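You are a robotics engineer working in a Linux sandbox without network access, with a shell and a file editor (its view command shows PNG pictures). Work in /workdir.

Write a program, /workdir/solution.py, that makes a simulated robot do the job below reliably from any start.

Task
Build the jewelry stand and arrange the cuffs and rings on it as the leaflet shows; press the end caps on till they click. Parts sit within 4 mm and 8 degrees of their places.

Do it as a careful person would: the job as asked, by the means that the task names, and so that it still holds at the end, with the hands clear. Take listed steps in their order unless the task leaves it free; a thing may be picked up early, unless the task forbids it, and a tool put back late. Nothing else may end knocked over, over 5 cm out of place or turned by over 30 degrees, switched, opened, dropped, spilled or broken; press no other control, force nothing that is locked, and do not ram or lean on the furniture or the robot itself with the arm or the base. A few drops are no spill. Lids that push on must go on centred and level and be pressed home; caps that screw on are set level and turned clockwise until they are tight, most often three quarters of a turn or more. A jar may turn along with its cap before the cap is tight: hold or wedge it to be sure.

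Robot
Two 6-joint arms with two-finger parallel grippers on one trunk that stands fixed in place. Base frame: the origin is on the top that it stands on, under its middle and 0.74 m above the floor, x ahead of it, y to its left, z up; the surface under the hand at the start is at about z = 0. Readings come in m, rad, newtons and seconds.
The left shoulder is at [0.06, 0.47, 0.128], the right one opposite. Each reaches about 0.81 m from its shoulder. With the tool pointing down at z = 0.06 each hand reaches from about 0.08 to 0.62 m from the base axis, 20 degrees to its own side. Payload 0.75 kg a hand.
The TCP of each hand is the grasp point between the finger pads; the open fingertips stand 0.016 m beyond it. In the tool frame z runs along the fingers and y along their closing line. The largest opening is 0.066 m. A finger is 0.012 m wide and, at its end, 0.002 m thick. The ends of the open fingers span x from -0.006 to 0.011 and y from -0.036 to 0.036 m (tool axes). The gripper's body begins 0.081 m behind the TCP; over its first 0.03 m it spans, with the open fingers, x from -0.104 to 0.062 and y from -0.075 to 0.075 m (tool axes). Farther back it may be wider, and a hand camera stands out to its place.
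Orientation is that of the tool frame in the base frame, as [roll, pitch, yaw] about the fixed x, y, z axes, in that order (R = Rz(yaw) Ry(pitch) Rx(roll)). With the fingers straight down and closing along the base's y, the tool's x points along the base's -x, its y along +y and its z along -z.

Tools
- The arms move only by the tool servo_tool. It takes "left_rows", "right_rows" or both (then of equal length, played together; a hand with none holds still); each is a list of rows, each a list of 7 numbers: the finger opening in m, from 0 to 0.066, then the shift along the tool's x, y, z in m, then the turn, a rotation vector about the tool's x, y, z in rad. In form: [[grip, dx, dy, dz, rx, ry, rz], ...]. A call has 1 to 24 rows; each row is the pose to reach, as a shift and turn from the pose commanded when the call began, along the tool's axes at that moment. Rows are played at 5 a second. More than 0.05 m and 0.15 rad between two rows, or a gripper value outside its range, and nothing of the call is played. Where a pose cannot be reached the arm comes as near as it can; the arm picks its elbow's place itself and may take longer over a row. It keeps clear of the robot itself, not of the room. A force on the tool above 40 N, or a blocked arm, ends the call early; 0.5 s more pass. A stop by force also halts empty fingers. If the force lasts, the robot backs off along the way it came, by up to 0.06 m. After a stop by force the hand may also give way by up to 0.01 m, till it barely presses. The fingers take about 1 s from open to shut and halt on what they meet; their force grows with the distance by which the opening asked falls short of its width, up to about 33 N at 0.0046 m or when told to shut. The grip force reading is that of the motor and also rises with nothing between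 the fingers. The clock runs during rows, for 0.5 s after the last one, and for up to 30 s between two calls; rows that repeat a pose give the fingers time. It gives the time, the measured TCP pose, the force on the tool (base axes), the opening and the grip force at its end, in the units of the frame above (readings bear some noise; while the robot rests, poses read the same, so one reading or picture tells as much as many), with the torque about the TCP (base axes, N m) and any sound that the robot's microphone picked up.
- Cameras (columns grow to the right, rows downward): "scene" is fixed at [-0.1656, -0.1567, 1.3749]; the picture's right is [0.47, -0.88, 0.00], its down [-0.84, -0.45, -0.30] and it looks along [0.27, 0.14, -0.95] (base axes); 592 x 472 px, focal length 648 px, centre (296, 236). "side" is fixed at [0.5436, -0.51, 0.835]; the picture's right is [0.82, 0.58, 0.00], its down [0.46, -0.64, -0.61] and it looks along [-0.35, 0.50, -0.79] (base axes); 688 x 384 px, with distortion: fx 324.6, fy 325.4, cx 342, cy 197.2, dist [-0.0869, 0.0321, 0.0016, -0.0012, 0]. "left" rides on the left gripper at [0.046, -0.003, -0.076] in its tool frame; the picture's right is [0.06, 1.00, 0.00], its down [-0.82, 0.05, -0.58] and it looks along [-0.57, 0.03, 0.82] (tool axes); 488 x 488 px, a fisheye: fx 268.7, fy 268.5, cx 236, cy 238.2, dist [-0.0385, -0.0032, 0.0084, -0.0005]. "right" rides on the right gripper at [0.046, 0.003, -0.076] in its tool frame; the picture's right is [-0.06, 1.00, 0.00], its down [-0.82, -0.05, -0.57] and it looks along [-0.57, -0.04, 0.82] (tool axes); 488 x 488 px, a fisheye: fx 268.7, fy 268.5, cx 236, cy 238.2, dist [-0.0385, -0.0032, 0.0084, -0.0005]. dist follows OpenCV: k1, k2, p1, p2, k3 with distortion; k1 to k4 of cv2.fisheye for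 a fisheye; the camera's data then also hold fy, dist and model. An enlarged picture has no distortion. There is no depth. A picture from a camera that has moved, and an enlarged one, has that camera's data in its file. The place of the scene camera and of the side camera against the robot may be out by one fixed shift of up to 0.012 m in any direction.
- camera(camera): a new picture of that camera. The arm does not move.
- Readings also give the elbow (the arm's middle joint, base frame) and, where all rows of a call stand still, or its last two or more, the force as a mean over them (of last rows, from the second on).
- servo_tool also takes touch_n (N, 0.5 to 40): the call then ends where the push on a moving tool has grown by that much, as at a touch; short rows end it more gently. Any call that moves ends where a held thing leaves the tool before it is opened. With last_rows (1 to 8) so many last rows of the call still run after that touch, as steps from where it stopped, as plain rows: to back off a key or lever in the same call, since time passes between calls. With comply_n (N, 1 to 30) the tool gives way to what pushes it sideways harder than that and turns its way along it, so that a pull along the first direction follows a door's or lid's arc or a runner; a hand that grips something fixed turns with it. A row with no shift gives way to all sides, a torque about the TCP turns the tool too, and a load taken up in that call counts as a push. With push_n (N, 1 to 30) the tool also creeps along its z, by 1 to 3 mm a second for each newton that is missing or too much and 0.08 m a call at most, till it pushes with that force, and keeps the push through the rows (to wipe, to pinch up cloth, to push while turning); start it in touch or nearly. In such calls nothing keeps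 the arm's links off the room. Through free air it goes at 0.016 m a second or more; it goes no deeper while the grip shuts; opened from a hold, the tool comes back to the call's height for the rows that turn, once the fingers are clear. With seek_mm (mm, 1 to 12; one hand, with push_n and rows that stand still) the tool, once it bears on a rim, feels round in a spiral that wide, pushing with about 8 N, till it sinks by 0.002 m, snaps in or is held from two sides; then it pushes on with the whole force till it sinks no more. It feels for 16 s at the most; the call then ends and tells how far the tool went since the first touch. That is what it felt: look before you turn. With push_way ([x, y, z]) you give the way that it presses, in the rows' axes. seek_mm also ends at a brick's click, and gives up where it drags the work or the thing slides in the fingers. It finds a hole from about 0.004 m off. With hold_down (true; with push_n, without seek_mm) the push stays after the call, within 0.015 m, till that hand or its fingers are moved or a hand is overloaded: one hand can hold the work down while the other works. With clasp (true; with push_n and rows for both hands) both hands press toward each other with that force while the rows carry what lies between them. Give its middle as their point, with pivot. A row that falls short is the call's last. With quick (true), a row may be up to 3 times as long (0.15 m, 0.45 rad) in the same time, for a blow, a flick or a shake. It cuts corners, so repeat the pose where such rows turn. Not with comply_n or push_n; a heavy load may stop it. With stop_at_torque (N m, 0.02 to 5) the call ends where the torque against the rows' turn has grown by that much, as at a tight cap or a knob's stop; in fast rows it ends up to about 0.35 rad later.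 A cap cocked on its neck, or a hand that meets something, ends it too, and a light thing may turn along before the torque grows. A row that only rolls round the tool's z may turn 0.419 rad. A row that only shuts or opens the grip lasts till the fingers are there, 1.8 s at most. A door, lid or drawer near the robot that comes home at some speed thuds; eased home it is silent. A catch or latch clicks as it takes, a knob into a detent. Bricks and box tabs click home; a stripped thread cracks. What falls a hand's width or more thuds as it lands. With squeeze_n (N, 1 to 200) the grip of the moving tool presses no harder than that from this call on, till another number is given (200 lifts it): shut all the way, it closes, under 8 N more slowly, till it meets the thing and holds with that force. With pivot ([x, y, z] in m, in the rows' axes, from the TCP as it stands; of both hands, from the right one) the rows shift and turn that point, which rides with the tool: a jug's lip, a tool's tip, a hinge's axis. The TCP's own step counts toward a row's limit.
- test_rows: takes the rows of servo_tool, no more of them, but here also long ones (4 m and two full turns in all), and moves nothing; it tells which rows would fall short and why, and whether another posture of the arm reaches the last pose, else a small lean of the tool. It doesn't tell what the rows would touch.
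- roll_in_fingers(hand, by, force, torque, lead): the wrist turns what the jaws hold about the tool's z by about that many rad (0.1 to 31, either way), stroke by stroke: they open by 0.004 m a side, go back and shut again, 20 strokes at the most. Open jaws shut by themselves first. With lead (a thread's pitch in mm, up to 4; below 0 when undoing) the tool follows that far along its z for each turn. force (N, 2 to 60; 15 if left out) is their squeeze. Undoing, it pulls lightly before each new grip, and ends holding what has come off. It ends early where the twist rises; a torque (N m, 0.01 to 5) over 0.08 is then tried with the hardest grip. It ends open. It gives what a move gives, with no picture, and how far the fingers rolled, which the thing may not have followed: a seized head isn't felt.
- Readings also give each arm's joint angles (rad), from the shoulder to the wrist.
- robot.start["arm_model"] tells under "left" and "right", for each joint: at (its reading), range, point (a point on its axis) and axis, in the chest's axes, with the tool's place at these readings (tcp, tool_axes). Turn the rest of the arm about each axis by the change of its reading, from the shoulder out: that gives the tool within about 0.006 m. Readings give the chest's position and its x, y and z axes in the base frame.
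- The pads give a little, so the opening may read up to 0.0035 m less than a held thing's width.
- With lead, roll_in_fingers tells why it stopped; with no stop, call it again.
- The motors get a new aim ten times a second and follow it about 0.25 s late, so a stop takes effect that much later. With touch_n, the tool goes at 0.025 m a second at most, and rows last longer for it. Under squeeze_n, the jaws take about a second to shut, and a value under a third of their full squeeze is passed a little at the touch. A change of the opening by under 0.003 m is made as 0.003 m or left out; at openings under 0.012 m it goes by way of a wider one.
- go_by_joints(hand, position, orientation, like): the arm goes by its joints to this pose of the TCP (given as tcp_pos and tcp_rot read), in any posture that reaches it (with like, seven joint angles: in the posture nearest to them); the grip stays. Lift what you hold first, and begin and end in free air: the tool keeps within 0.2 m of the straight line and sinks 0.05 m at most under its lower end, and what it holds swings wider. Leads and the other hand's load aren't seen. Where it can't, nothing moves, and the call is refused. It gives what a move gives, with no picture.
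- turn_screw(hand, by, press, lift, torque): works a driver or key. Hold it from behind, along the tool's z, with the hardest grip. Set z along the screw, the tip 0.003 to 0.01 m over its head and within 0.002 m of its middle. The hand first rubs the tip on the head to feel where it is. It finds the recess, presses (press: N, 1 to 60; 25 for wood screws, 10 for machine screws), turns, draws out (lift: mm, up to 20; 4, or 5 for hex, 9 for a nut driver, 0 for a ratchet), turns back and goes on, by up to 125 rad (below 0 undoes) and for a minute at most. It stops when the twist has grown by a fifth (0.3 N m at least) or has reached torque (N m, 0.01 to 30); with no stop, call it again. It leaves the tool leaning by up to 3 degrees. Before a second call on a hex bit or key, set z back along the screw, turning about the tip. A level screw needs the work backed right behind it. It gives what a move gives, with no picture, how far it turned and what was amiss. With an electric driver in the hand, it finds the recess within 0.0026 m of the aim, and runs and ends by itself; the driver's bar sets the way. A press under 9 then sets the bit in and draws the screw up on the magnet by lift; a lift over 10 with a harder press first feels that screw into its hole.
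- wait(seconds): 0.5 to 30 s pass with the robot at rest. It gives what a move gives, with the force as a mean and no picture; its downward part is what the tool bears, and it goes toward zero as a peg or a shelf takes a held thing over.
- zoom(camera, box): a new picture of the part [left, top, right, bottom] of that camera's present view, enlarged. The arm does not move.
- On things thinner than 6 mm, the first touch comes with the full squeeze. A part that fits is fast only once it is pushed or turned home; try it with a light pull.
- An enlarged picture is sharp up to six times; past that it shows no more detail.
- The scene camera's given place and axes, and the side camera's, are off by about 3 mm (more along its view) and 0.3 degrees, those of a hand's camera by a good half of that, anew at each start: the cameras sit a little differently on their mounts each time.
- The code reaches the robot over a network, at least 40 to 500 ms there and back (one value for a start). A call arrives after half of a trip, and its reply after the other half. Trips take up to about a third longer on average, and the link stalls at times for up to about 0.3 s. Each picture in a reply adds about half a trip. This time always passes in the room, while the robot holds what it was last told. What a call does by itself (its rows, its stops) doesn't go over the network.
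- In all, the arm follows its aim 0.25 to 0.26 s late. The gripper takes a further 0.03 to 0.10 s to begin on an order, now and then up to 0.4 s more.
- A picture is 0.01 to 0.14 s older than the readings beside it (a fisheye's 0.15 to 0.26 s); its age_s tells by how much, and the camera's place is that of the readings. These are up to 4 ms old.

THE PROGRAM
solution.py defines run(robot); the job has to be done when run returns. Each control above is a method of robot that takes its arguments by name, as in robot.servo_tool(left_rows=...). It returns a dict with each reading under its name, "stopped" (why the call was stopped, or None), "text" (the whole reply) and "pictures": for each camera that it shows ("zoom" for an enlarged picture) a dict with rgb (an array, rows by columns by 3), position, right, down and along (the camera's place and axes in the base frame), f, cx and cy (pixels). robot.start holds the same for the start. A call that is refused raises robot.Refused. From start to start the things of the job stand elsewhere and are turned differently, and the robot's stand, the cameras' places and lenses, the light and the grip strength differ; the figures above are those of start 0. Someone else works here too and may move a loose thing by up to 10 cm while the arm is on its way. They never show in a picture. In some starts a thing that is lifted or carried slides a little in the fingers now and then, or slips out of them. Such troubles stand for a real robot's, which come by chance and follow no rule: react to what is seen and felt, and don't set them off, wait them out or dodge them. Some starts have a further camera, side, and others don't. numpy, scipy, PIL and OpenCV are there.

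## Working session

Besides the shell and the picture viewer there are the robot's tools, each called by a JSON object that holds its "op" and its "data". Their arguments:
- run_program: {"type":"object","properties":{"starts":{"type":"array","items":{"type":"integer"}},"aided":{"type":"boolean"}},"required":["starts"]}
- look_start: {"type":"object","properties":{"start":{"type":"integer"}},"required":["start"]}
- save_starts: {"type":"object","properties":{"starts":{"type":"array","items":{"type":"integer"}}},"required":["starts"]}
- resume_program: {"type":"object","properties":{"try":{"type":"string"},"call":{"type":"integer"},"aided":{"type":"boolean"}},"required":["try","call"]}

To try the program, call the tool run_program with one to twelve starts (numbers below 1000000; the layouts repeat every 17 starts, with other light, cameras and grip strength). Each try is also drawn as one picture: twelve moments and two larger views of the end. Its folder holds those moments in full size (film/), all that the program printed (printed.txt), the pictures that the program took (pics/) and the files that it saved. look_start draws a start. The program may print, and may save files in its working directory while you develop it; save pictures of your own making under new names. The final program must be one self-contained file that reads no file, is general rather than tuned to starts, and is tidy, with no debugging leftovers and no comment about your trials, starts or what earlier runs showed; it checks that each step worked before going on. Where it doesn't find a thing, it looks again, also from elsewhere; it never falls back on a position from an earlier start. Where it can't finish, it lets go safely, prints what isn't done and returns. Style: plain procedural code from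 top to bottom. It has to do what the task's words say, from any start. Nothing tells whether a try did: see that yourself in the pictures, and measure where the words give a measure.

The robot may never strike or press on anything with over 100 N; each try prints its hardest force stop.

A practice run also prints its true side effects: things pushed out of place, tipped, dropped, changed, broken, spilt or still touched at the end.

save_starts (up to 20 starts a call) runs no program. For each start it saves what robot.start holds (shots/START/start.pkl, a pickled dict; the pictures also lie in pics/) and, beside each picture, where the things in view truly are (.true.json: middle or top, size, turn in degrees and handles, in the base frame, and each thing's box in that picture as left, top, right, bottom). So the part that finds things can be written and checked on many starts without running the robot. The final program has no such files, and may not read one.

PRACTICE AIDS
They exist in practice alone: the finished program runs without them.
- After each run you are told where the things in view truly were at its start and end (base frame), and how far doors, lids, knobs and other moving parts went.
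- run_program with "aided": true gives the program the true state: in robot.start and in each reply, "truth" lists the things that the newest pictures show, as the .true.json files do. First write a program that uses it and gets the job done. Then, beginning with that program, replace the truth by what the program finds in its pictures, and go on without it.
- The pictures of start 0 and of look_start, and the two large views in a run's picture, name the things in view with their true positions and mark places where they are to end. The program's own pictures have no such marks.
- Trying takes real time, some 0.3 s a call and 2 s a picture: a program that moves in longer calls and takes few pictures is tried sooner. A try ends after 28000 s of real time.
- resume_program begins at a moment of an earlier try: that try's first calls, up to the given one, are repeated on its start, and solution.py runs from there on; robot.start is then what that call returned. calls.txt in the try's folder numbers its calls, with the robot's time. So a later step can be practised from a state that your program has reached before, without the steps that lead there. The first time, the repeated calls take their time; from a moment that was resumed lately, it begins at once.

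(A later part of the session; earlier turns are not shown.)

View /tmp/m2.png

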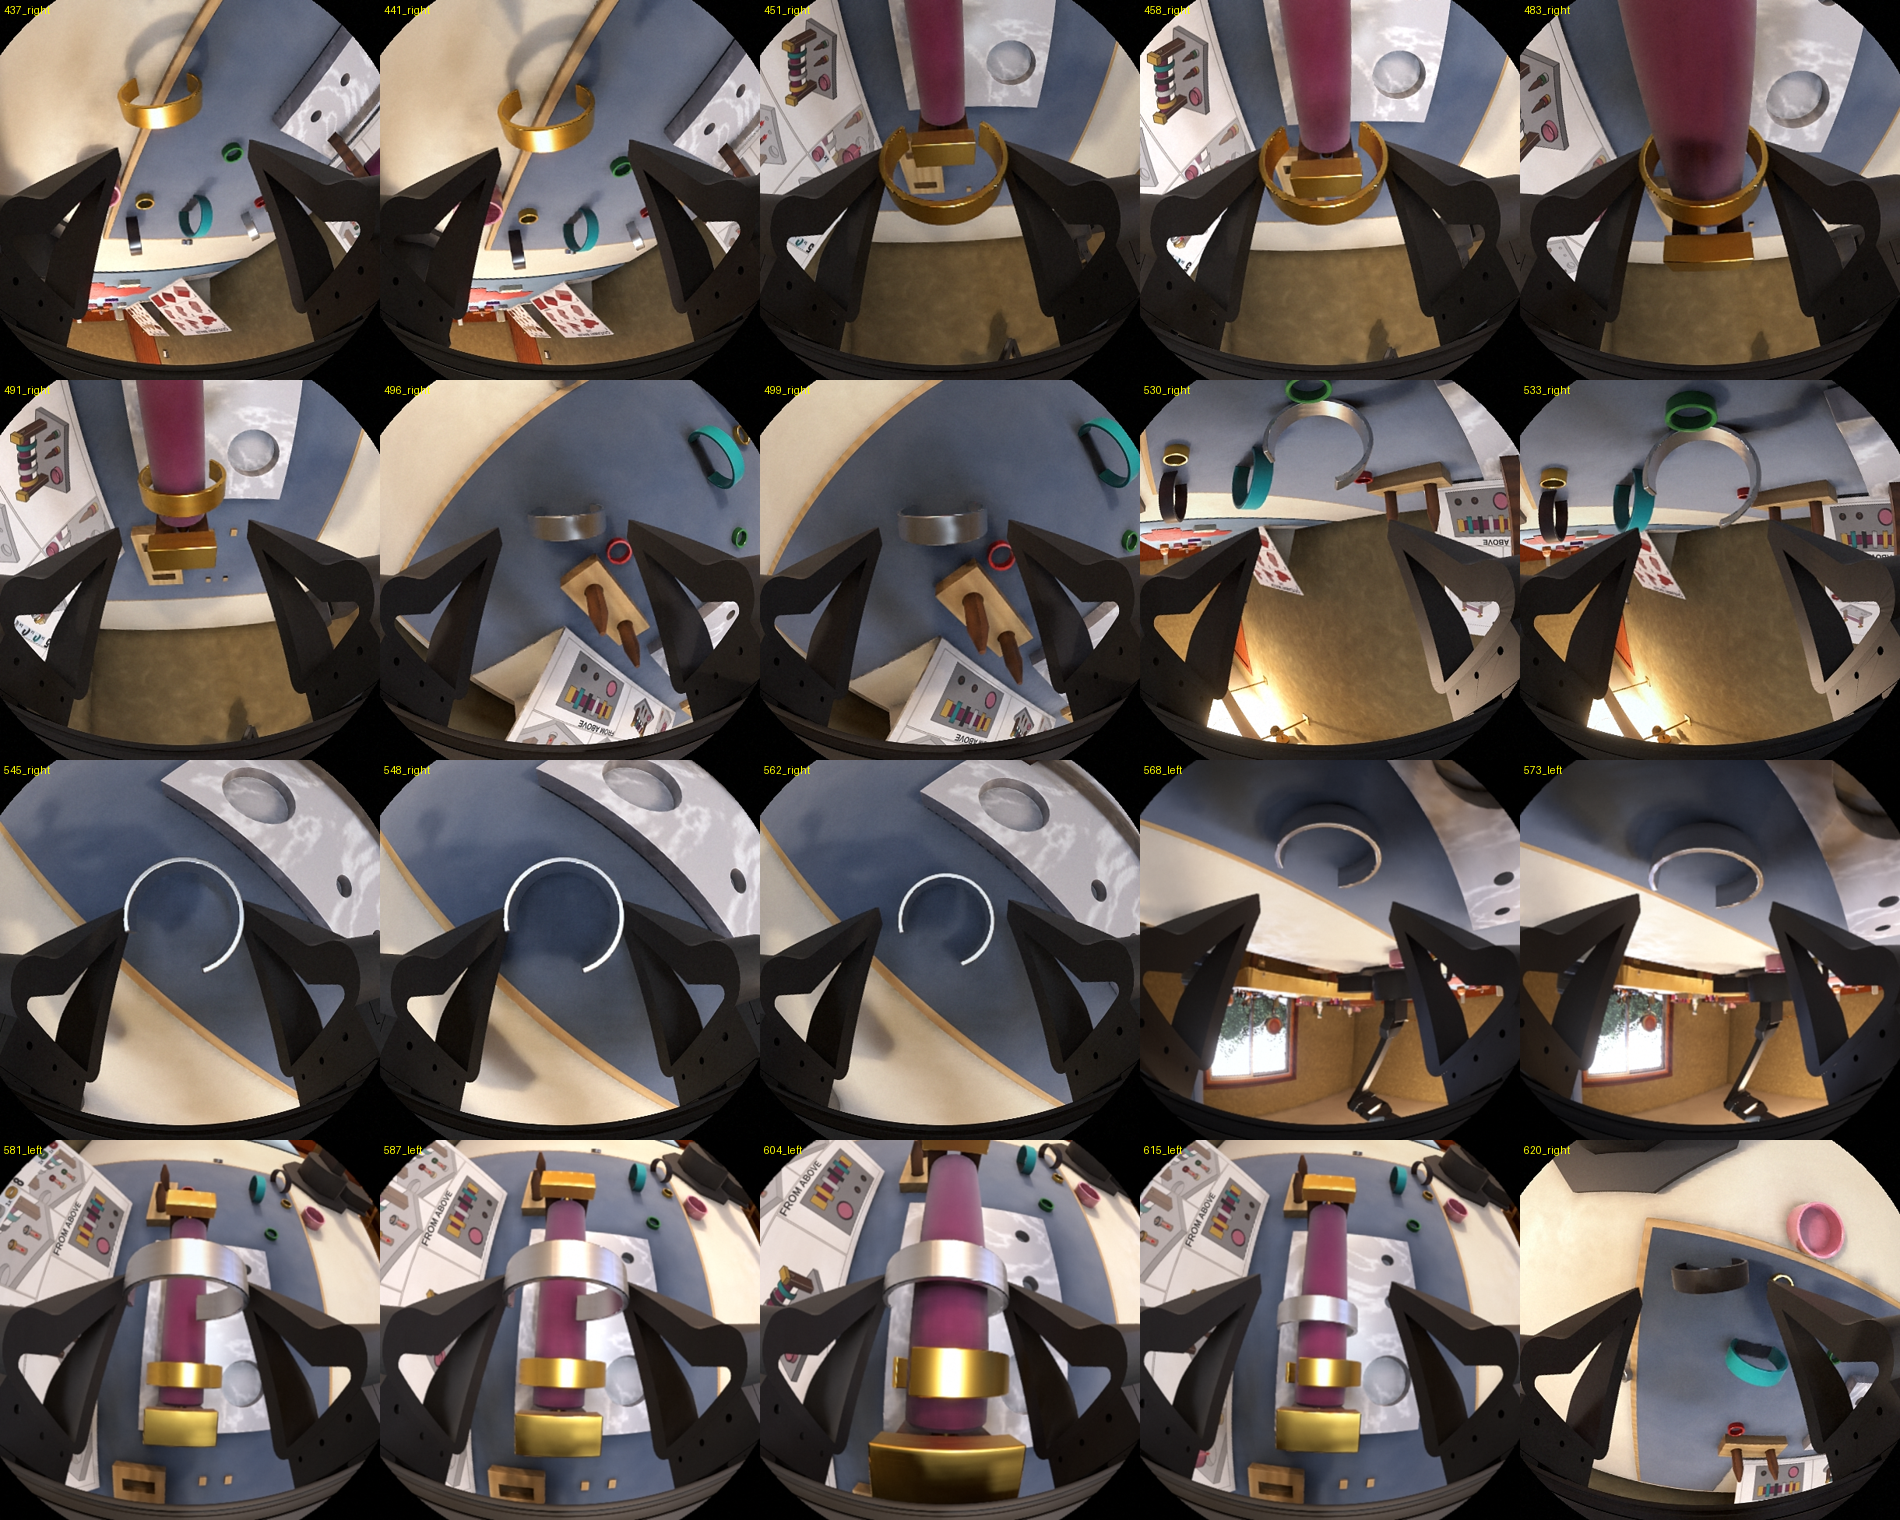

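View /tmp/m3.png

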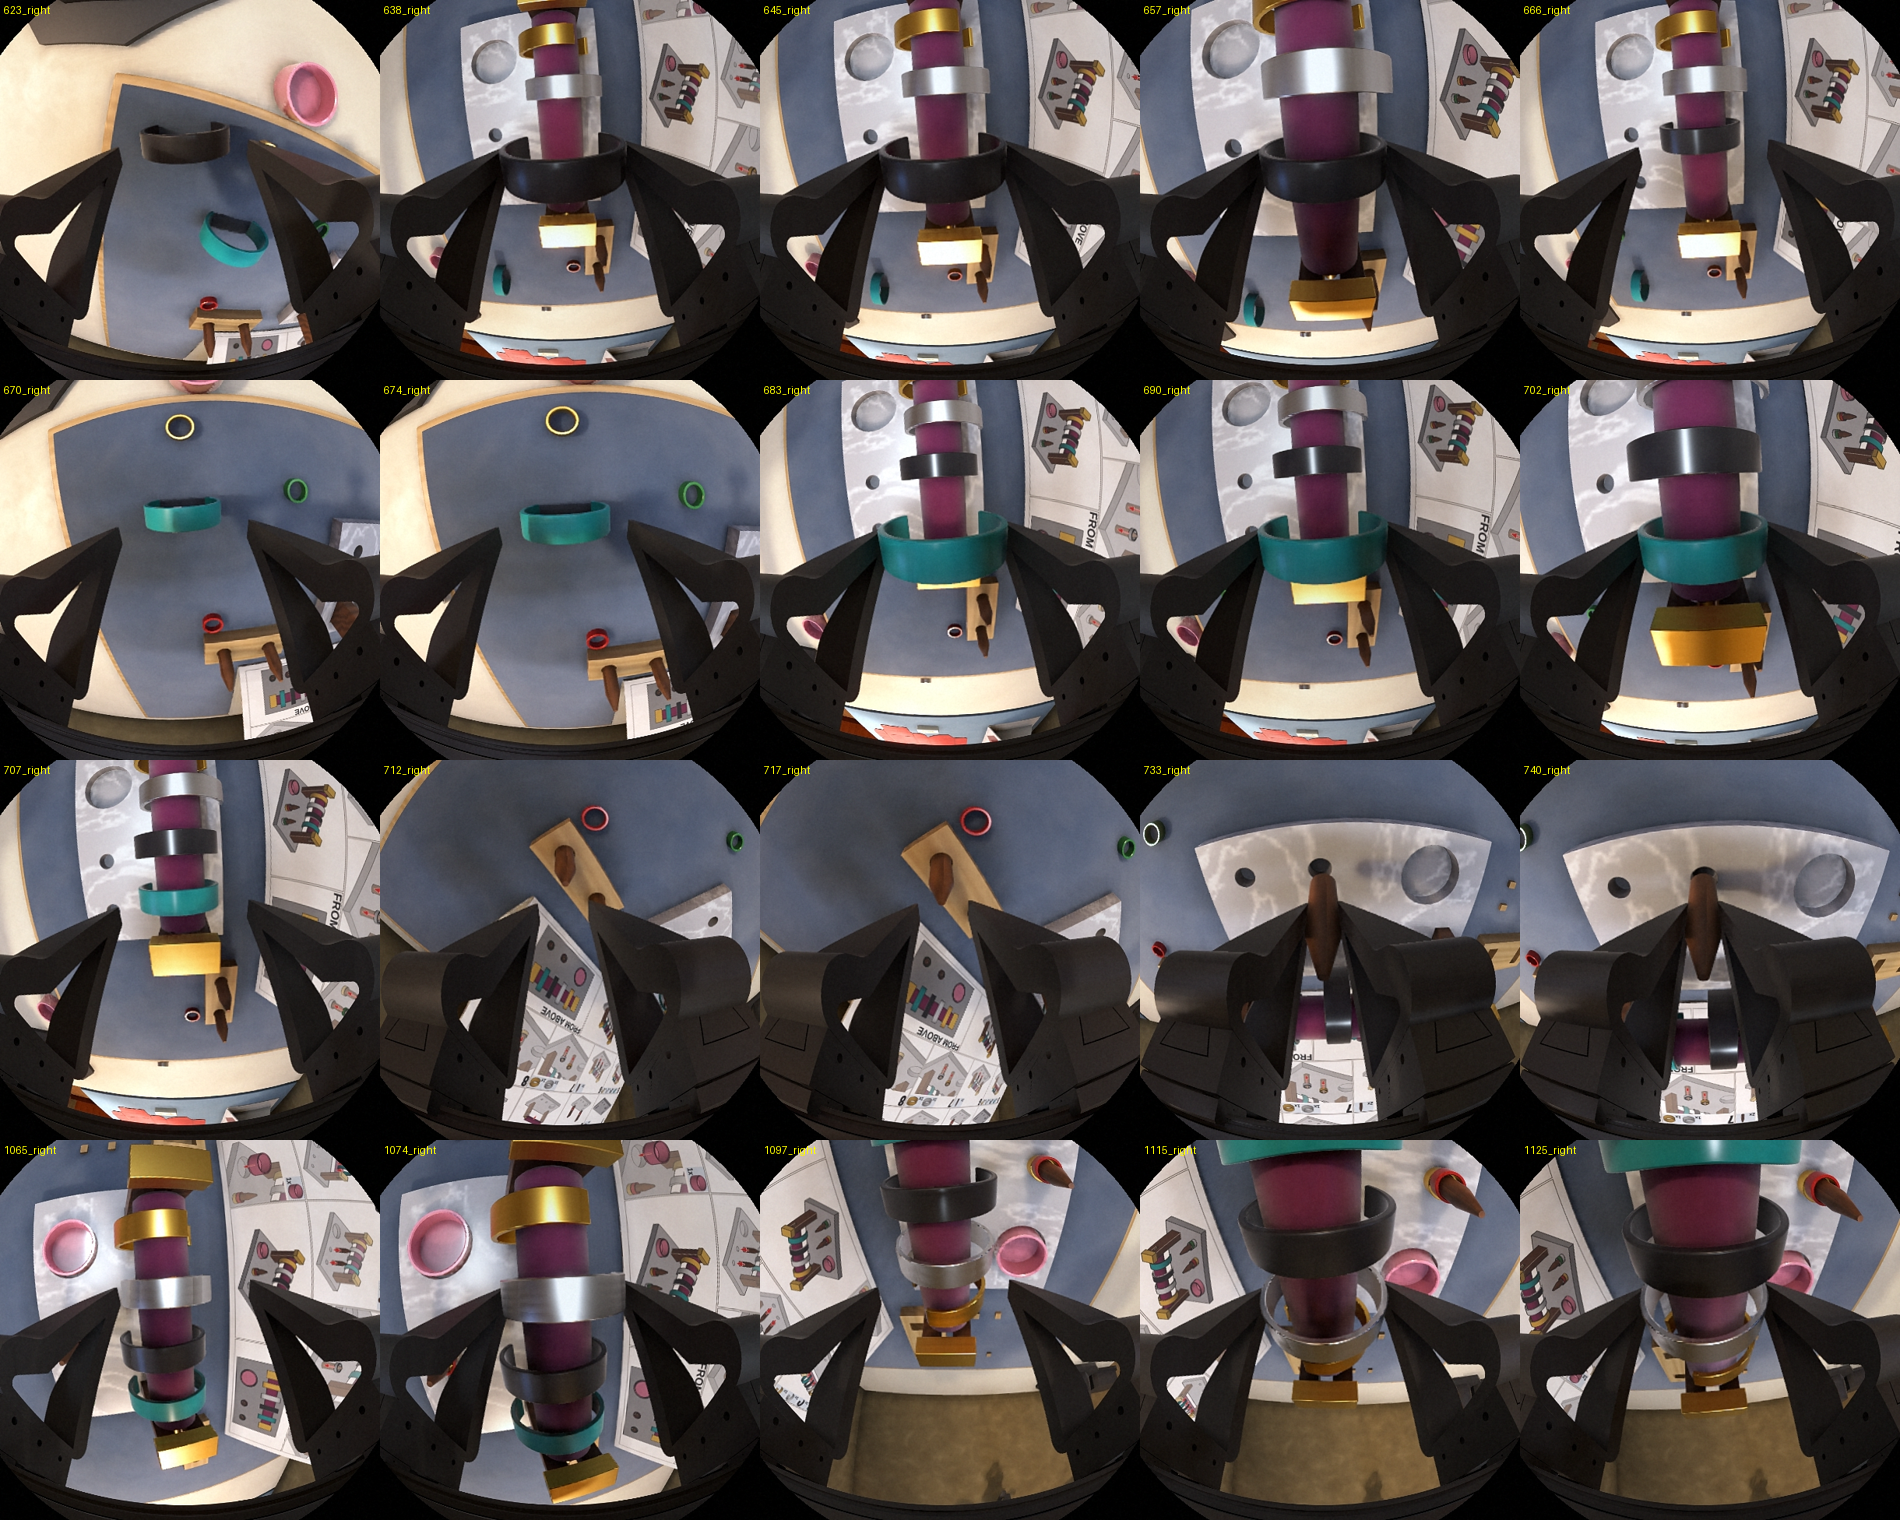

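```bash
cd /workdir; stat -c '%y %n' runs/039_start2040/printed.txt runs/039_start2051/printed.txt runs/040_start20{52,53,56,60,63}/printed.txt runs/040_start2052/solution.py; nproc; cat src/c_vision.py
```

```text
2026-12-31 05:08:04.357644074 +0000 runs/039_start2040/printed.txt
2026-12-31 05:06:21.421279996 +0000 runs/039_start2051/printed.txt
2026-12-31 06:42:21.217882671 +0000 runs/040_start2052/printed.txt
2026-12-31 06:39:09.413874581 +0000 runs/040_start2053/printed.txt
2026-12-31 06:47:27.517895591 +0000 runs/040_start2056/printed.txt
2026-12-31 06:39:12.389874707 +0000 runs/040_start2060/printed.txt
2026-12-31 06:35:31.257865380 +0000 runs/040_start2063/printed.txt
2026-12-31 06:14:57.673616527 +0000 runs/040_start2052/solution.py
2


# ----------------------------------------------------------------------------------------- vision

LYING = spread((1, 1, 0.4), (0.7, 0.7, 2.5))
LEVEL = spread((1, 1, 0.1), (0.2, 0.2, 2.5))
SEATED = spread((0.8, 0.8, 0.3), (0.6, 0.6, 2))
HANGING = spread((2, 1, 1), (0.3, 0.3, 2.5))
LOOSE = spread((3, 3, 2), 4)


def make_view(picture, T):
    """A picture prepared for measuring, taken by a camera at pose T."""
    rgb = picture["rgb"].astype(np.float32)
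    view = dict(T=T, doubt=spread(0.2, 0.02), f=np.array([picture["f"], picture.get("fy", picture["f"])]), rgb=rgb,
                centre=np.array([picture["cx"], picture["cy"]]) - 0.5,
                fisheye=picture["dist"] if picture.get("model") == "fisheye" else None,
                tone=cv2.GaussianBlur(np.sqrt(rgb + 10), (0, 0), 0.7), free=np.zeros(rgb.shape[:2], np.uint8))
    view["free"][2:-2, 2:-2] = 1
    if view["fisheye"] is not None:
        rows, columns = np.indices(rgb.shape[:2])
        view["free"] &= np.hypot(columns - view["centre"][0], rows - view["centre"][1]) < 0.94 * picture["f"]
    view["light"] = light_on_mat(view)
    return view


def camera_pose(picture):
    axes = np.column_stack([picture["right"], picture["down"], picture["along"]])
    return pose(picture["position"], Rotation.from_matrix(axes).as_matrix())


def project(view, points):
    d = (points - view["T"][:3, 3]) @ view["T"][:3, :3]
    if view["fisheye"] is None:
        return d[..., :2] / np.maximum(d[..., 2:], MM) * view["f"] + view["centre"]
    r = norm(d[..., :2], axis=-1, keepdims=True) + 1e-12
    angle = np.minimum(np.arctan2(r, d[..., 2:]), 1.5)
    angle = angle * np.polyval([*view["fisheye"][::-1], 1], angle ** 2)
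    return d[..., :2] * angle / r * view["f"] + view["centre"]


def pixel_size(view, point):
    """Metres that a pixel spans at this point."""
    ray = point - view["T"][:3, 3]
    return (norm(ray) if view["fisheye"] is not None else ray @ view["T"][:3, 2]) / view["f"][0]


def sample(image, pixels, mode=cv2.INTER_LINEAR):
    grid = pixels.astype(np.float32).reshape(len(pixels), -1, 2)
    return cv2.remap(image, grid, None, mode).reshape(pixels.shape[:-1] + image.shape[2:])


def in_view(view, points):
    return sample(view["free"], project(view, points), cv2.INTER_NEAREST) > 0 if len(points) else np.zeros(0, bool)


def cover(view, image, points, rim=1):
    """Clears the pixels that the convex hull of some points takes up."""
    corners = cv2.convexHull(np.clip(project(view, points), -9000, 9000).astype(np.int32))
    cv2.fillConvexPoly(image, corners, 0)
    cv2.polylines(image, [corners], True, 0, rim)


def edge_frames(view, points, along):
    """For bits of edge: their pixels, tangents and lengths, and how a shift moves each across itself."""
    pixels = project(view, points)
    slopes = np.stack([(project(view, points + 1e-5 * axis) - pixels) / 1e-5 for axis in np.eye(3)], 1)
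    spans = (slopes * along[..., None]).sum(1)
    return pixels, unit(spans), norm(spans, axis=1), dot(slopes, (unit(spans)[:, ::-1] * [-1, 1])[:, None])


def contrast_across(view, pixels, tangents, reach):
    scan = pixels[:, None] + np.arange(-reach - 1, reach + 2)[:, None] * (tangents[:, ::-1] * [-1, 1])[:, None]
    tone = sum(sample(view["tone"], scan + shift * tangents[:, None]) for shift in (-1.5, 0, 1.5)) / 3
    free = sample(view["free"], scan, cv2.INTER_NEAREST)
    return norm(tone[:, 2:] - tone[:, :-2], axis=2) * free[:, 2:] * free[:, :-2]


def nearest_edges(contrast, expected, width):
    """For each profile, the offset of the best edge near the expected one, and its weight (0 to 1)."""
    before, here, after = contrast[:, :-2], contrast[:, 1:-1], contrast[:, 2:]
    peak = (here > before) & (here >= after) & (before > 0) & (after > 0)
    offsets = np.arange(here.shape[1]) - here.shape[1] // 2
    offsets = offsets + peak * 0.5 * (before - after) / np.minimum(before - 2 * here + after, -1e-9)
    weights = peak * here ** 2 / (here ** 2 + 0.6) * np.exp(-0.5 * ((offsets - expected[:, None]) / width) ** 2)
    best = np.arange(len(here)), weights.argmax(1)
    return offsets[best], weights[best]


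def fit(view, shape, guess, covariance, blockers=()):
    """Moves a shape from the guess till its edges lie on those of the picture.

    Gives the pose, its covariance, the share of its visible edges that were found (support), that share
    in the direction where it is least (weakest), and the length of the visible edges.
    """
    T, stiffness, reach = guess, inv(covariance), None
    while reach != 4:
        points, along, _ = outline(shape, T, view["T"][:3, 3], blockers)
        seen = in_view(view, points)
        if seen.sum() < 8:
            return dict(pose=guess, covariance=covariance, support=0.0, weakest=0.0, length=0.0)
        pixels, tangents, spans, slopes = edge_frames(view, points[seen], along[seen])
        J = np.c_[slopes, np.cross(points[seen] - T[:3, 3], slopes)]
        spans = spans / np.maximum(np.maximum(1 - cdist(pixels, pixels) / 4, 0) @ np.minimum(spans, 4) / 4, 1)
        shares = np.minimum(spans, 6) / np.minimum(spans, 6).sum()
        reach = max(4, int(reach / 2.5)) if reach else int(np.clip(3 * np.sqrt(dot(J @ covariance, J) @ shares), 5, 60))
        contrast = contrast_across(view, pixels, tangents, reach)
        back, step = step_to(T, guess), np.zeros(6)
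        if reach > 5:
            reward = cv2.GaussianBlur(contrast ** 2 / (contrast ** 2 + 1.5), (0, 1), reach / 14)
            cloud = inv(stiffness + J.T @ (J * shares[:, None]) * 9 / reach ** 2)
            for _ in range(7):
                trials = np.r_[[step], RANDOM.multivariate_normal(step, cloud, 500, method="cholesky")]
                offsets = np.clip(np.rint(trials @ J.T).astype(int) + reach, 0, 2 * reach)
                scores = 60 * reward[np.arange(len(J)), offsets] @ shares
                best = trials[np.argsort(dot((trials - back) @ stiffness, trials - back) / 2 - scores)[:20]]
                step, cloud = best[0], 0.3 * cloud + 0.9 * np.cov(best.T)
        trust = shares * min(300, spans.sum() / 2)
        for width in (2.0, 1.5, 1.0, 1.0):
            offsets, weights = nearest_edges(contrast, J @ step, width)
            information = stiffness + J.T @ (J * (trust * weights)[:, None])
            step = np.linalg.solve(information, stiffness @ back + J.T @ (trust * weights * offsets))
        T = moved(T, step)
    sectors = shares * (tangents @ rot(2, np.arange(8) * np.pi / 8)[:, :2, 0].T).T ** 6
    return dict(pose=T, covariance=inv(information), support=weights @ shares,
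                weakest=((sectors @ weights + 0.02 * weights @ shares) / (sectors.sum(1) + 0.02)).min(),
                length=spans.sum() * pixel_size(view, T[:3, 3]))


def onto_level(view, pixels, height):
    """Where the rays of pixels meet a level plane."""
    d = (np.asarray(pixels, float) - view["centre"]) / view["f"]
    if view["fisheye"] is not None:
        r = angle = norm(d, axis=-1, keepdims=True) + 1e-9
        for _ in range(4):
            angle = r / np.polyval([*view["fisheye"][::-1], 1], angle ** 2)
        d = d * np.tan(np.minimum(angle, 1.5)) / r
    rays = np.concatenate([d, np.ones_like(d[..., :1])], -1) @ view["T"][:3, :3].T
    return view["T"][:3, 3] + rays * (height - view["T"][2, 3]) / np.minimum(rays[..., 2:], -1e-6)


def hue_of(rgb):
    log = np.log(rgb + 12)
    return np.stack([log[..., 0] - log[..., 1], (log[..., 0] + log[..., 1]) / 2 - log[..., 2]], -1)


def light_on_mat(view):
    """How bright the mat is, or would be, in this picture, and the colour cast that it shows."""
    rows, columns = np.nonzero(view["free"][::12, ::12])
    places, rgb = onto_level(view, np.c_[columns, rows] * 12, 5 * MM), view["rgb"][rows * 12, columns * 12]
    height = ground_height(places)
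    near = (height < 10 * MM) & (places[:, 0] < 0.12) & (places[:, 0] > -0.4) & (np.abs(places[:, 1]) < 0.5)
    mat = near & (height > 0)
    level = np.median((rgb.mean(1) / np.where(mat, 1, 2.3))[near]) if near.sum() > 20 else 75.0
    cast = 0.75 * (np.median(hue_of(rgb[mat]), 0) - MAT_HUE) if mat.sum() > 20 else 0 * MAT_HUE
    return level, np.clip(cast, -0.2, 0.2)


def likeness(rgb, colour, light):
    """How well each pixel matches a colour (0 to 1) in the light of a view."""
    (path, width, (low, high)), (level, cast) = COLOURS[colour], light
    hue, squares = hue_of(rgb) - cast, []
    for a, b in zip(np.float32(path[:-1]), np.float32(path[1:])):
        share = np.clip((hue - a) @ (b - a) / ((b - a) @ (b - a)), 0, 1)
        squares.append(((hue - a - share[..., None] * (b - a)) ** 2).sum(-1))
    bright = rgb.mean(-1) / level + 0.01
    off = np.log(np.clip(bright, low, high) / bright) / 0.2
    match = np.exp(-0.5 * (np.min(squares, 0) / width ** 2 + off ** 2))
    return np.maximum(match, 0.6 * (rgb[..., 1] > 240)) if colour in ("gold", "silver") else match


def edge_maps(tone):
    """For eight directions of the normal: how surely an edge runs there (0 to 1)."""
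    gx, gy = cv2.Sobel(tone, -1, 1, 0) / 4, cv2.Sobel(tone, -1, 0, 1) / 4
    xx, xy, yy = dot(gx, gx), dot(gx, gy), dot(gy, gy)
    maps = []
    for angle in np.arange(8) * np.pi / 8:
        excess = np.maximum((xx - yy) * np.cos(2 * angle) + 2 * xy * np.sin(2 * angle), 0)
        maps.append(cv2.GaussianBlur(excess ** 2 / ((excess + 1.5) * (xx + yy + 0.01)), (0, 0), 1.0))
    return np.array(maps, np.float32)


def edge_bins(view, points, along):
    spans = project(view, points + along / 2) - project(view, points - along / 2)
    return np.rint(np.arctan2(spans[:, 0], -spans[:, 1]) * 8 / np.pi).astype(int) % 8, norm(spans, axis=1)


def skin_and_margin(view, shape, T, points, outward, blockers=()):
    """Pixels on the shape, and pixels just outside its silhouette."""
    eye, rim = view["T"][:3, 3], norm(outward, axis=1) > 0
    skin = apply(T, shape["skin"])
    skin = skin[(dot(shape["skin_normals"] @ T[:3, :3].T, unit(eye - skin)) > 0.2) & unhidden(skin, eye, blockers)]
    rays = unit(points[rim] - eye)
    away = unit(outward[rim] - rays * dot(rays, outward[rim])[:, None])
    return project(view, skin), project(view, points[rim] + 2.5 * MM * away)


def tint_of(view, part, blockers):
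    """Hue and brightness of a part's upper faces, without the glints; None if too little of them shows."""
    shape, T, eye, (level, cast) = part["shape"], part["pose"], view["T"][:3, 3], view["light"]
    skin, normals = apply(T, shape["skin"]), shape["skin_normals"] @ T[:3, :3].T
    rgb = sample(view["rgb"], project(view, skin))
    rgb = rgb[(normals[:, 2] > 0.3) & (dot(normals, unit(eye - skin)) > 0.2) & (rgb[:, 1] < 200)
              & in_view(view, skin) & unhidden(skin, eye, [(shape, T), *blockers])]
    if len(rgb) < 5:
        return None
    return np.r_[np.median(hue_of(rgb), 0) - cast, np.log(np.median(rgb.mean(1) + 1) / level) / 2]


def sweep(view, part, centre, span):
    """Tries every way that the part can lie within span of a place; gives the best ways and poses."""
    shape, eye = part["shape"], view["T"][:3, 3]
    cell = max(0.7 * MM, shape["radius"] / 40)
    scale = max(1.0, cell / pixel_size(view, centre))
    slide = int(span / pixel_size(view, centre) / scale) + 1
    half = slide + int(1.5 * shape["radius"] / pixel_size(view, centre) / scale) + 6
    middle = project(view, centre)
    size = int(round(2 * half * scale))
    grid = middle + (np.indices((size, size)).transpose(2, 1, 0) + 0.5 - size / 2)
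    rgb, free = [cv2.resize(sample(view[key], grid).astype(np.float32), (2 * half, 2 * half),
                            interpolation=cv2.INTER_AREA) for key in ("rgb", "free")]
    free = cv2.erode(free, np.ones((5, 5))) > 0.99
    maps = np.r_[edge_maps(np.sqrt(rgb + 10)), [likeness(rgb, part["colour"], view["light"])]] * free
    windows = np.lib.stride_tricks.sliding_window_view(maps.astype(np.float32), (2 * slide, 2 * slide), (1, 2))

    def gather(layers, pixels):
        index = np.clip(np.rint((pixels - middle) / scale).astype(int) + half - slide, 0, 2 * (half - slide))
        return windows[layers, index[:, 1], index[:, 0]].mean(0) if len(index) else 0

    found = []
    for way, (R, turn, pitch) in enumerate(part["lies"]):
        for heading in np.arange(0, turn, pitch) * DEG:
            T = set_down(shape, pose(centre, rot(2, heading) @ R), ground_height(centre))
            T[:3, 3] = onto_level(view, middle, T[2, 3])
            points, along, outward = outline(shape, T, eye)
            bins, spans = edge_bins(view, points, along)
            weights = np.cumsum(spans * np.where(norm(outward, axis=1) > 0, 1, 0.5))
            pick = np.searchsorted(weights, (np.arange(70) + 0.5) / 70 * weights[-1])
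            skin, margin = skin_and_margin(view, shape, T, points[pick], outward[pick])
            score = gather(bins[pick], project(view, points[pick]))
            score = score + 0.4 * gather(8, skin[:30]) - 0.25 * gather(8, margin[::2])
            row, column = np.unravel_index(score.argmax(), score.shape)
            T[:3, 3] = onto_level(view, middle + (np.array([column, row]) + 0.5 - slide) * scale, T[2, 3])
            found.append((score.max(), way, T))
    found.sort(key=lambda entry: -entry[0])
    ways = [entry[1] for entry in found]
    return [(way, T) for rank, (score, way, T) in enumerate(found)
            if (rank < 2 or way not in ways[:rank]) and score > 0.75 * found[0][0]]


def refit(view, part, guess, slack, blockers):
    """A fit with its merit (how sure it is, 0 to 1) and its gain (how much of the picture it explains)."""
    shape = part["shape"]
    result = fit(view, shape, guess, slack + carried(view["doubt"], guess[:3, 3]), blockers)
    points, _, outward = outline(shape, result["pose"], view["T"][:3, 3], blockers)
    matches = []
    for pixels in skin_and_margin(view, shape, result["pose"], points, outward, blockers):
        pixels = pixels[sample(view["free"], pixels, cv2.INTER_NEAREST) > 0] if len(pixels) else pixels
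        matches.append(likeness(sample(view["rgb"], pixels), part["colour"], view["light"]).mean()
                       if len(pixels) else 0.0)
    colour = 0.3 + 0.7 * matches[0] - 0.2 * matches[1]
    support = (result["support"] + result["weakest"]) / 2
    shown = in_view(view, points).sum() / max(len(points), 1)
    return dict(result, merit=support * colour * shown * result["length"] / (result["length"] + shape["radius"]),
                gain=(support - 0.3) * np.sqrt(result["length"]) * colour)


def fits_lying(view, part, T, blockers):
    """Fits of a part that lies near T: one for each way in which it may rest on the steps of the ground."""
    shape, guesses, results = part["shape"], [], []
    heights = np.unique(ground_height(apply(T, shape["points"] * 1.2)))

    def resting(T, guess, inset):
        for _ in range(2):
            guess[:3, 3] = onto_level(view, project(view, T[:3, 3]), guess[2, 3])
            guess = settled(shape, guess, inset * MM) if inset else guess
        return guess

    for height, inset in [(height, inset) for inset in (0, 1, -2)[:2 * len(heights) - 1] for height in heights]:
        guess = resting(T, set_down(shape, T, height), inset)
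        if all(np.abs(guess - other)[2] @ [1, 1, 1, 30] > 0.06 for other in guesses):
            result = refit(view, part, guess, spread((2, 2, 0.4), (0.6, 0.6, 6)), blockers)
            if inset:
                result = refit(view, part, resting(result["pose"], result["pose"].copy(), inset), LYING, blockers)
            if inset or len(heights) == 1 or is_borne(shape, result["pose"]):
                guesses.append(guess)
                results.append(result)
    return results


def edge_evidence(view, shape, T, blockers):
    """The length in mm of the shape's visible edges that the view bears out, less that of the others."""
    points, along, _ = outline(shape, T, view["T"][:3, 3], blockers)
    seen = in_view(view, points)
    if seen.sum() < 3:
        return 0.0
    pixels, tangents, spans, _ = edge_frames(view, points[seen], along[seen])
    weights = nearest_edges(contrast_across(view, pixels, tangents, 6), 0 * spans, 2)[1]
    return (2 * weights - 1) @ spans * pixel_size(view, T[:3, 3]) / MM


def unexplained_edges(view, known):
    """Edge strength all over the picture, without the fixture and the parts that are known."""
    tone = view["tone"]
    strength = dot(*[cv2.Sobel(tone, -1, 1, 0) / 4] * 2) + dot(*[cv2.Sobel(tone, -1, 0, 1) / 4] * 2)
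    strength = strength / (strength + 3) * cv2.erode(view["free"], np.ones((5, 5)))
    pixels = np.indices(strength[::4, ::4].shape).transpose(1, 2, 0)[..., ::-1] * 4
    places = onto_level(view, pixels, 15 * MM)
    rims = np.min([np.abs(distance((T, size * [1, 1, 9]), places)) for T, size in GROUND], 0) < 9 * MM
    weight = np.where(rims | (ground_height(places) > 20 * MM), 0.4, 1.0)
    strength *= cv2.resize(weight, strength.shape[::-1], interpolation=cv2.INTER_NEAREST)
    for part in known:
        cover(view, strength, apply(part["pose"], part["shape"]["points"] * 1.05), 5)
    return strength


def is_taken(part, T, others):
    """Whether another part lies at T."""
    points = apply(T, part["shape"]["points"][::5])
    return any((distance(obstacle, points) < 0.5 * MM).mean() > 0.2 for other in others for obstacle in hull(other))


def odds(part, T):
    """How readily a pose is believed: less where a find came to nothing, or where only a fall would leave it."""
    letdowns = sum(norm(T[:3, 3] - place) < 10 * MM for place in part["ruled out"])
    upside_down = T[2, 2] < -0.7 and part["kind"] not in ("bar", "ring")
    return 0.7 ** (letdowns + (upside_down and not part["fallen"]))


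def search(view, parts, least):
    """Looks all over a picture for the parts whose pose isn't known, and notes those of enough merit."""
    known = [part for part in parts if part["pose"] is not None]
    edges = unexplained_edges(view, known)
    small = cv2.resize(view["rgb"], None, fx=0.5, fy=0.5, interpolation=cv2.INTER_AREA)
    for part in [part for part in parts if part["pose"] is None]:
        radius, blockers = part["shape"]["radius"], blockers_of(known)
        results = [refit(view, part, T, SEATED, blockers) for T in part["pockets"] if not is_taken(part, T, known)]
        results = [dict(result, gain=2 * result["gain"]) for result in results]
        match = likeness(small, part["colour"], view["light"])
        evidence = match * cv2.resize(cv2.dilate(edges, np.ones((3, 3))), match.shape[::-1])
        size = radius / pixel_size(view, onto_level(view, np.array(edges.shape[::-1]) / 2, 0)) / 2
        evidence = cv2.GaussianBlur(evidence, (0, 0), 0.6 * size)
        strongest = evidence.max()
        for _ in range(14):
            row, column = np.unravel_index(evidence.argmax(), evidence.shape)
            if evidence[row, column] <= strongest * (0.7 if any(r["merit"] > 0.45 for r in results) else 0.12):
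                break
            cv2.circle(evidence, (int(column), int(row)), int(1.3 * size) + 1, 0, -1)
            centre = onto_level(view, [2 * column + 0.5, 2 * row + 0.5], 9 * MM + min(radius / 2, 20 * MM))
            for way, T in sweep(view, part, centre, 0.8 * radius + 3 * MM):
                for result in fits_lying(view, part, T, blockers):
                    on_block = ground_height(result["pose"][:3, 3]) > 20 * MM
                    belief = odds(part, result["pose"]) * (0.75 if on_block else 1)
                    if not is_taken(part, result["pose"], known):
                        results.append(dict(result, merit=result["merit"] * belief,
                                            gain=result["gain"] * belief * (0.85 if way else 1)))
        enough = max([least] + [0.7 * result["merit"] for result in results])
        results = [result for result in results if result["merit"] > enough]
        if results:
            best = max(results, key=lambda result: result["gain"])
            part["pose"] = best["pose"]
            known.append(part)
            cover(view, edges, apply(part["pose"], part["shape"]["points"] * 1.05), 5)


def stitch(whole, zooms, T):
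    """One large view from enlarged pictures of the same fixed camera."""
    scale = np.median([zoom["f"] for zoom in zooms]) / whole["f"]
    base = cv2.resize(whole["rgb"].astype(np.float32), None, fx=scale, fy=scale, interpolation=cv2.INTER_LINEAR)
    total, weight = base * 1e-3, np.full(base.shape[:2], 1e-3, np.float32)
    for zoom in zooms:
        k = scale * whole["f"] / zoom["f"]
        shift = [scale * whole[c] - 0.5 - k * (zoom[c] - 0.5) for c in ("cx", "cy")]
        rows, columns = np.indices(zoom["rgb"].shape[:2])
        inset = np.minimum(np.minimum(rows, rows[::-1]), np.minimum(columns, columns[:, ::-1]))
        layers = np.dstack([zoom["rgb"], np.minimum(inset, 20)]).astype(np.float32)
        layers = cv2.warpAffine(layers, np.c_[k * np.eye(2), shift], base.shape[1::-1], flags=cv2.INTER_LINEAR)
        inner = layers[..., 3] > 10
        total += layers[..., :3] * layers[..., 3:] * (base[inner].mean(0) / layers[inner][:, :3].mean(0))
        weight += layers[..., 3]
    x, y, width, height = cv2.boundingRect((weight > 0.5).astype(np.uint8))
    box = np.s_[y:y + height, x:x + width]
    return make_view(dict(rgb=np.minimum(total / weight[..., None], 255)[box], f=scale * whole["f"],
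                          cx=scale * whole["cx"] - x, cy=scale * whole["cy"] - y), T)
```

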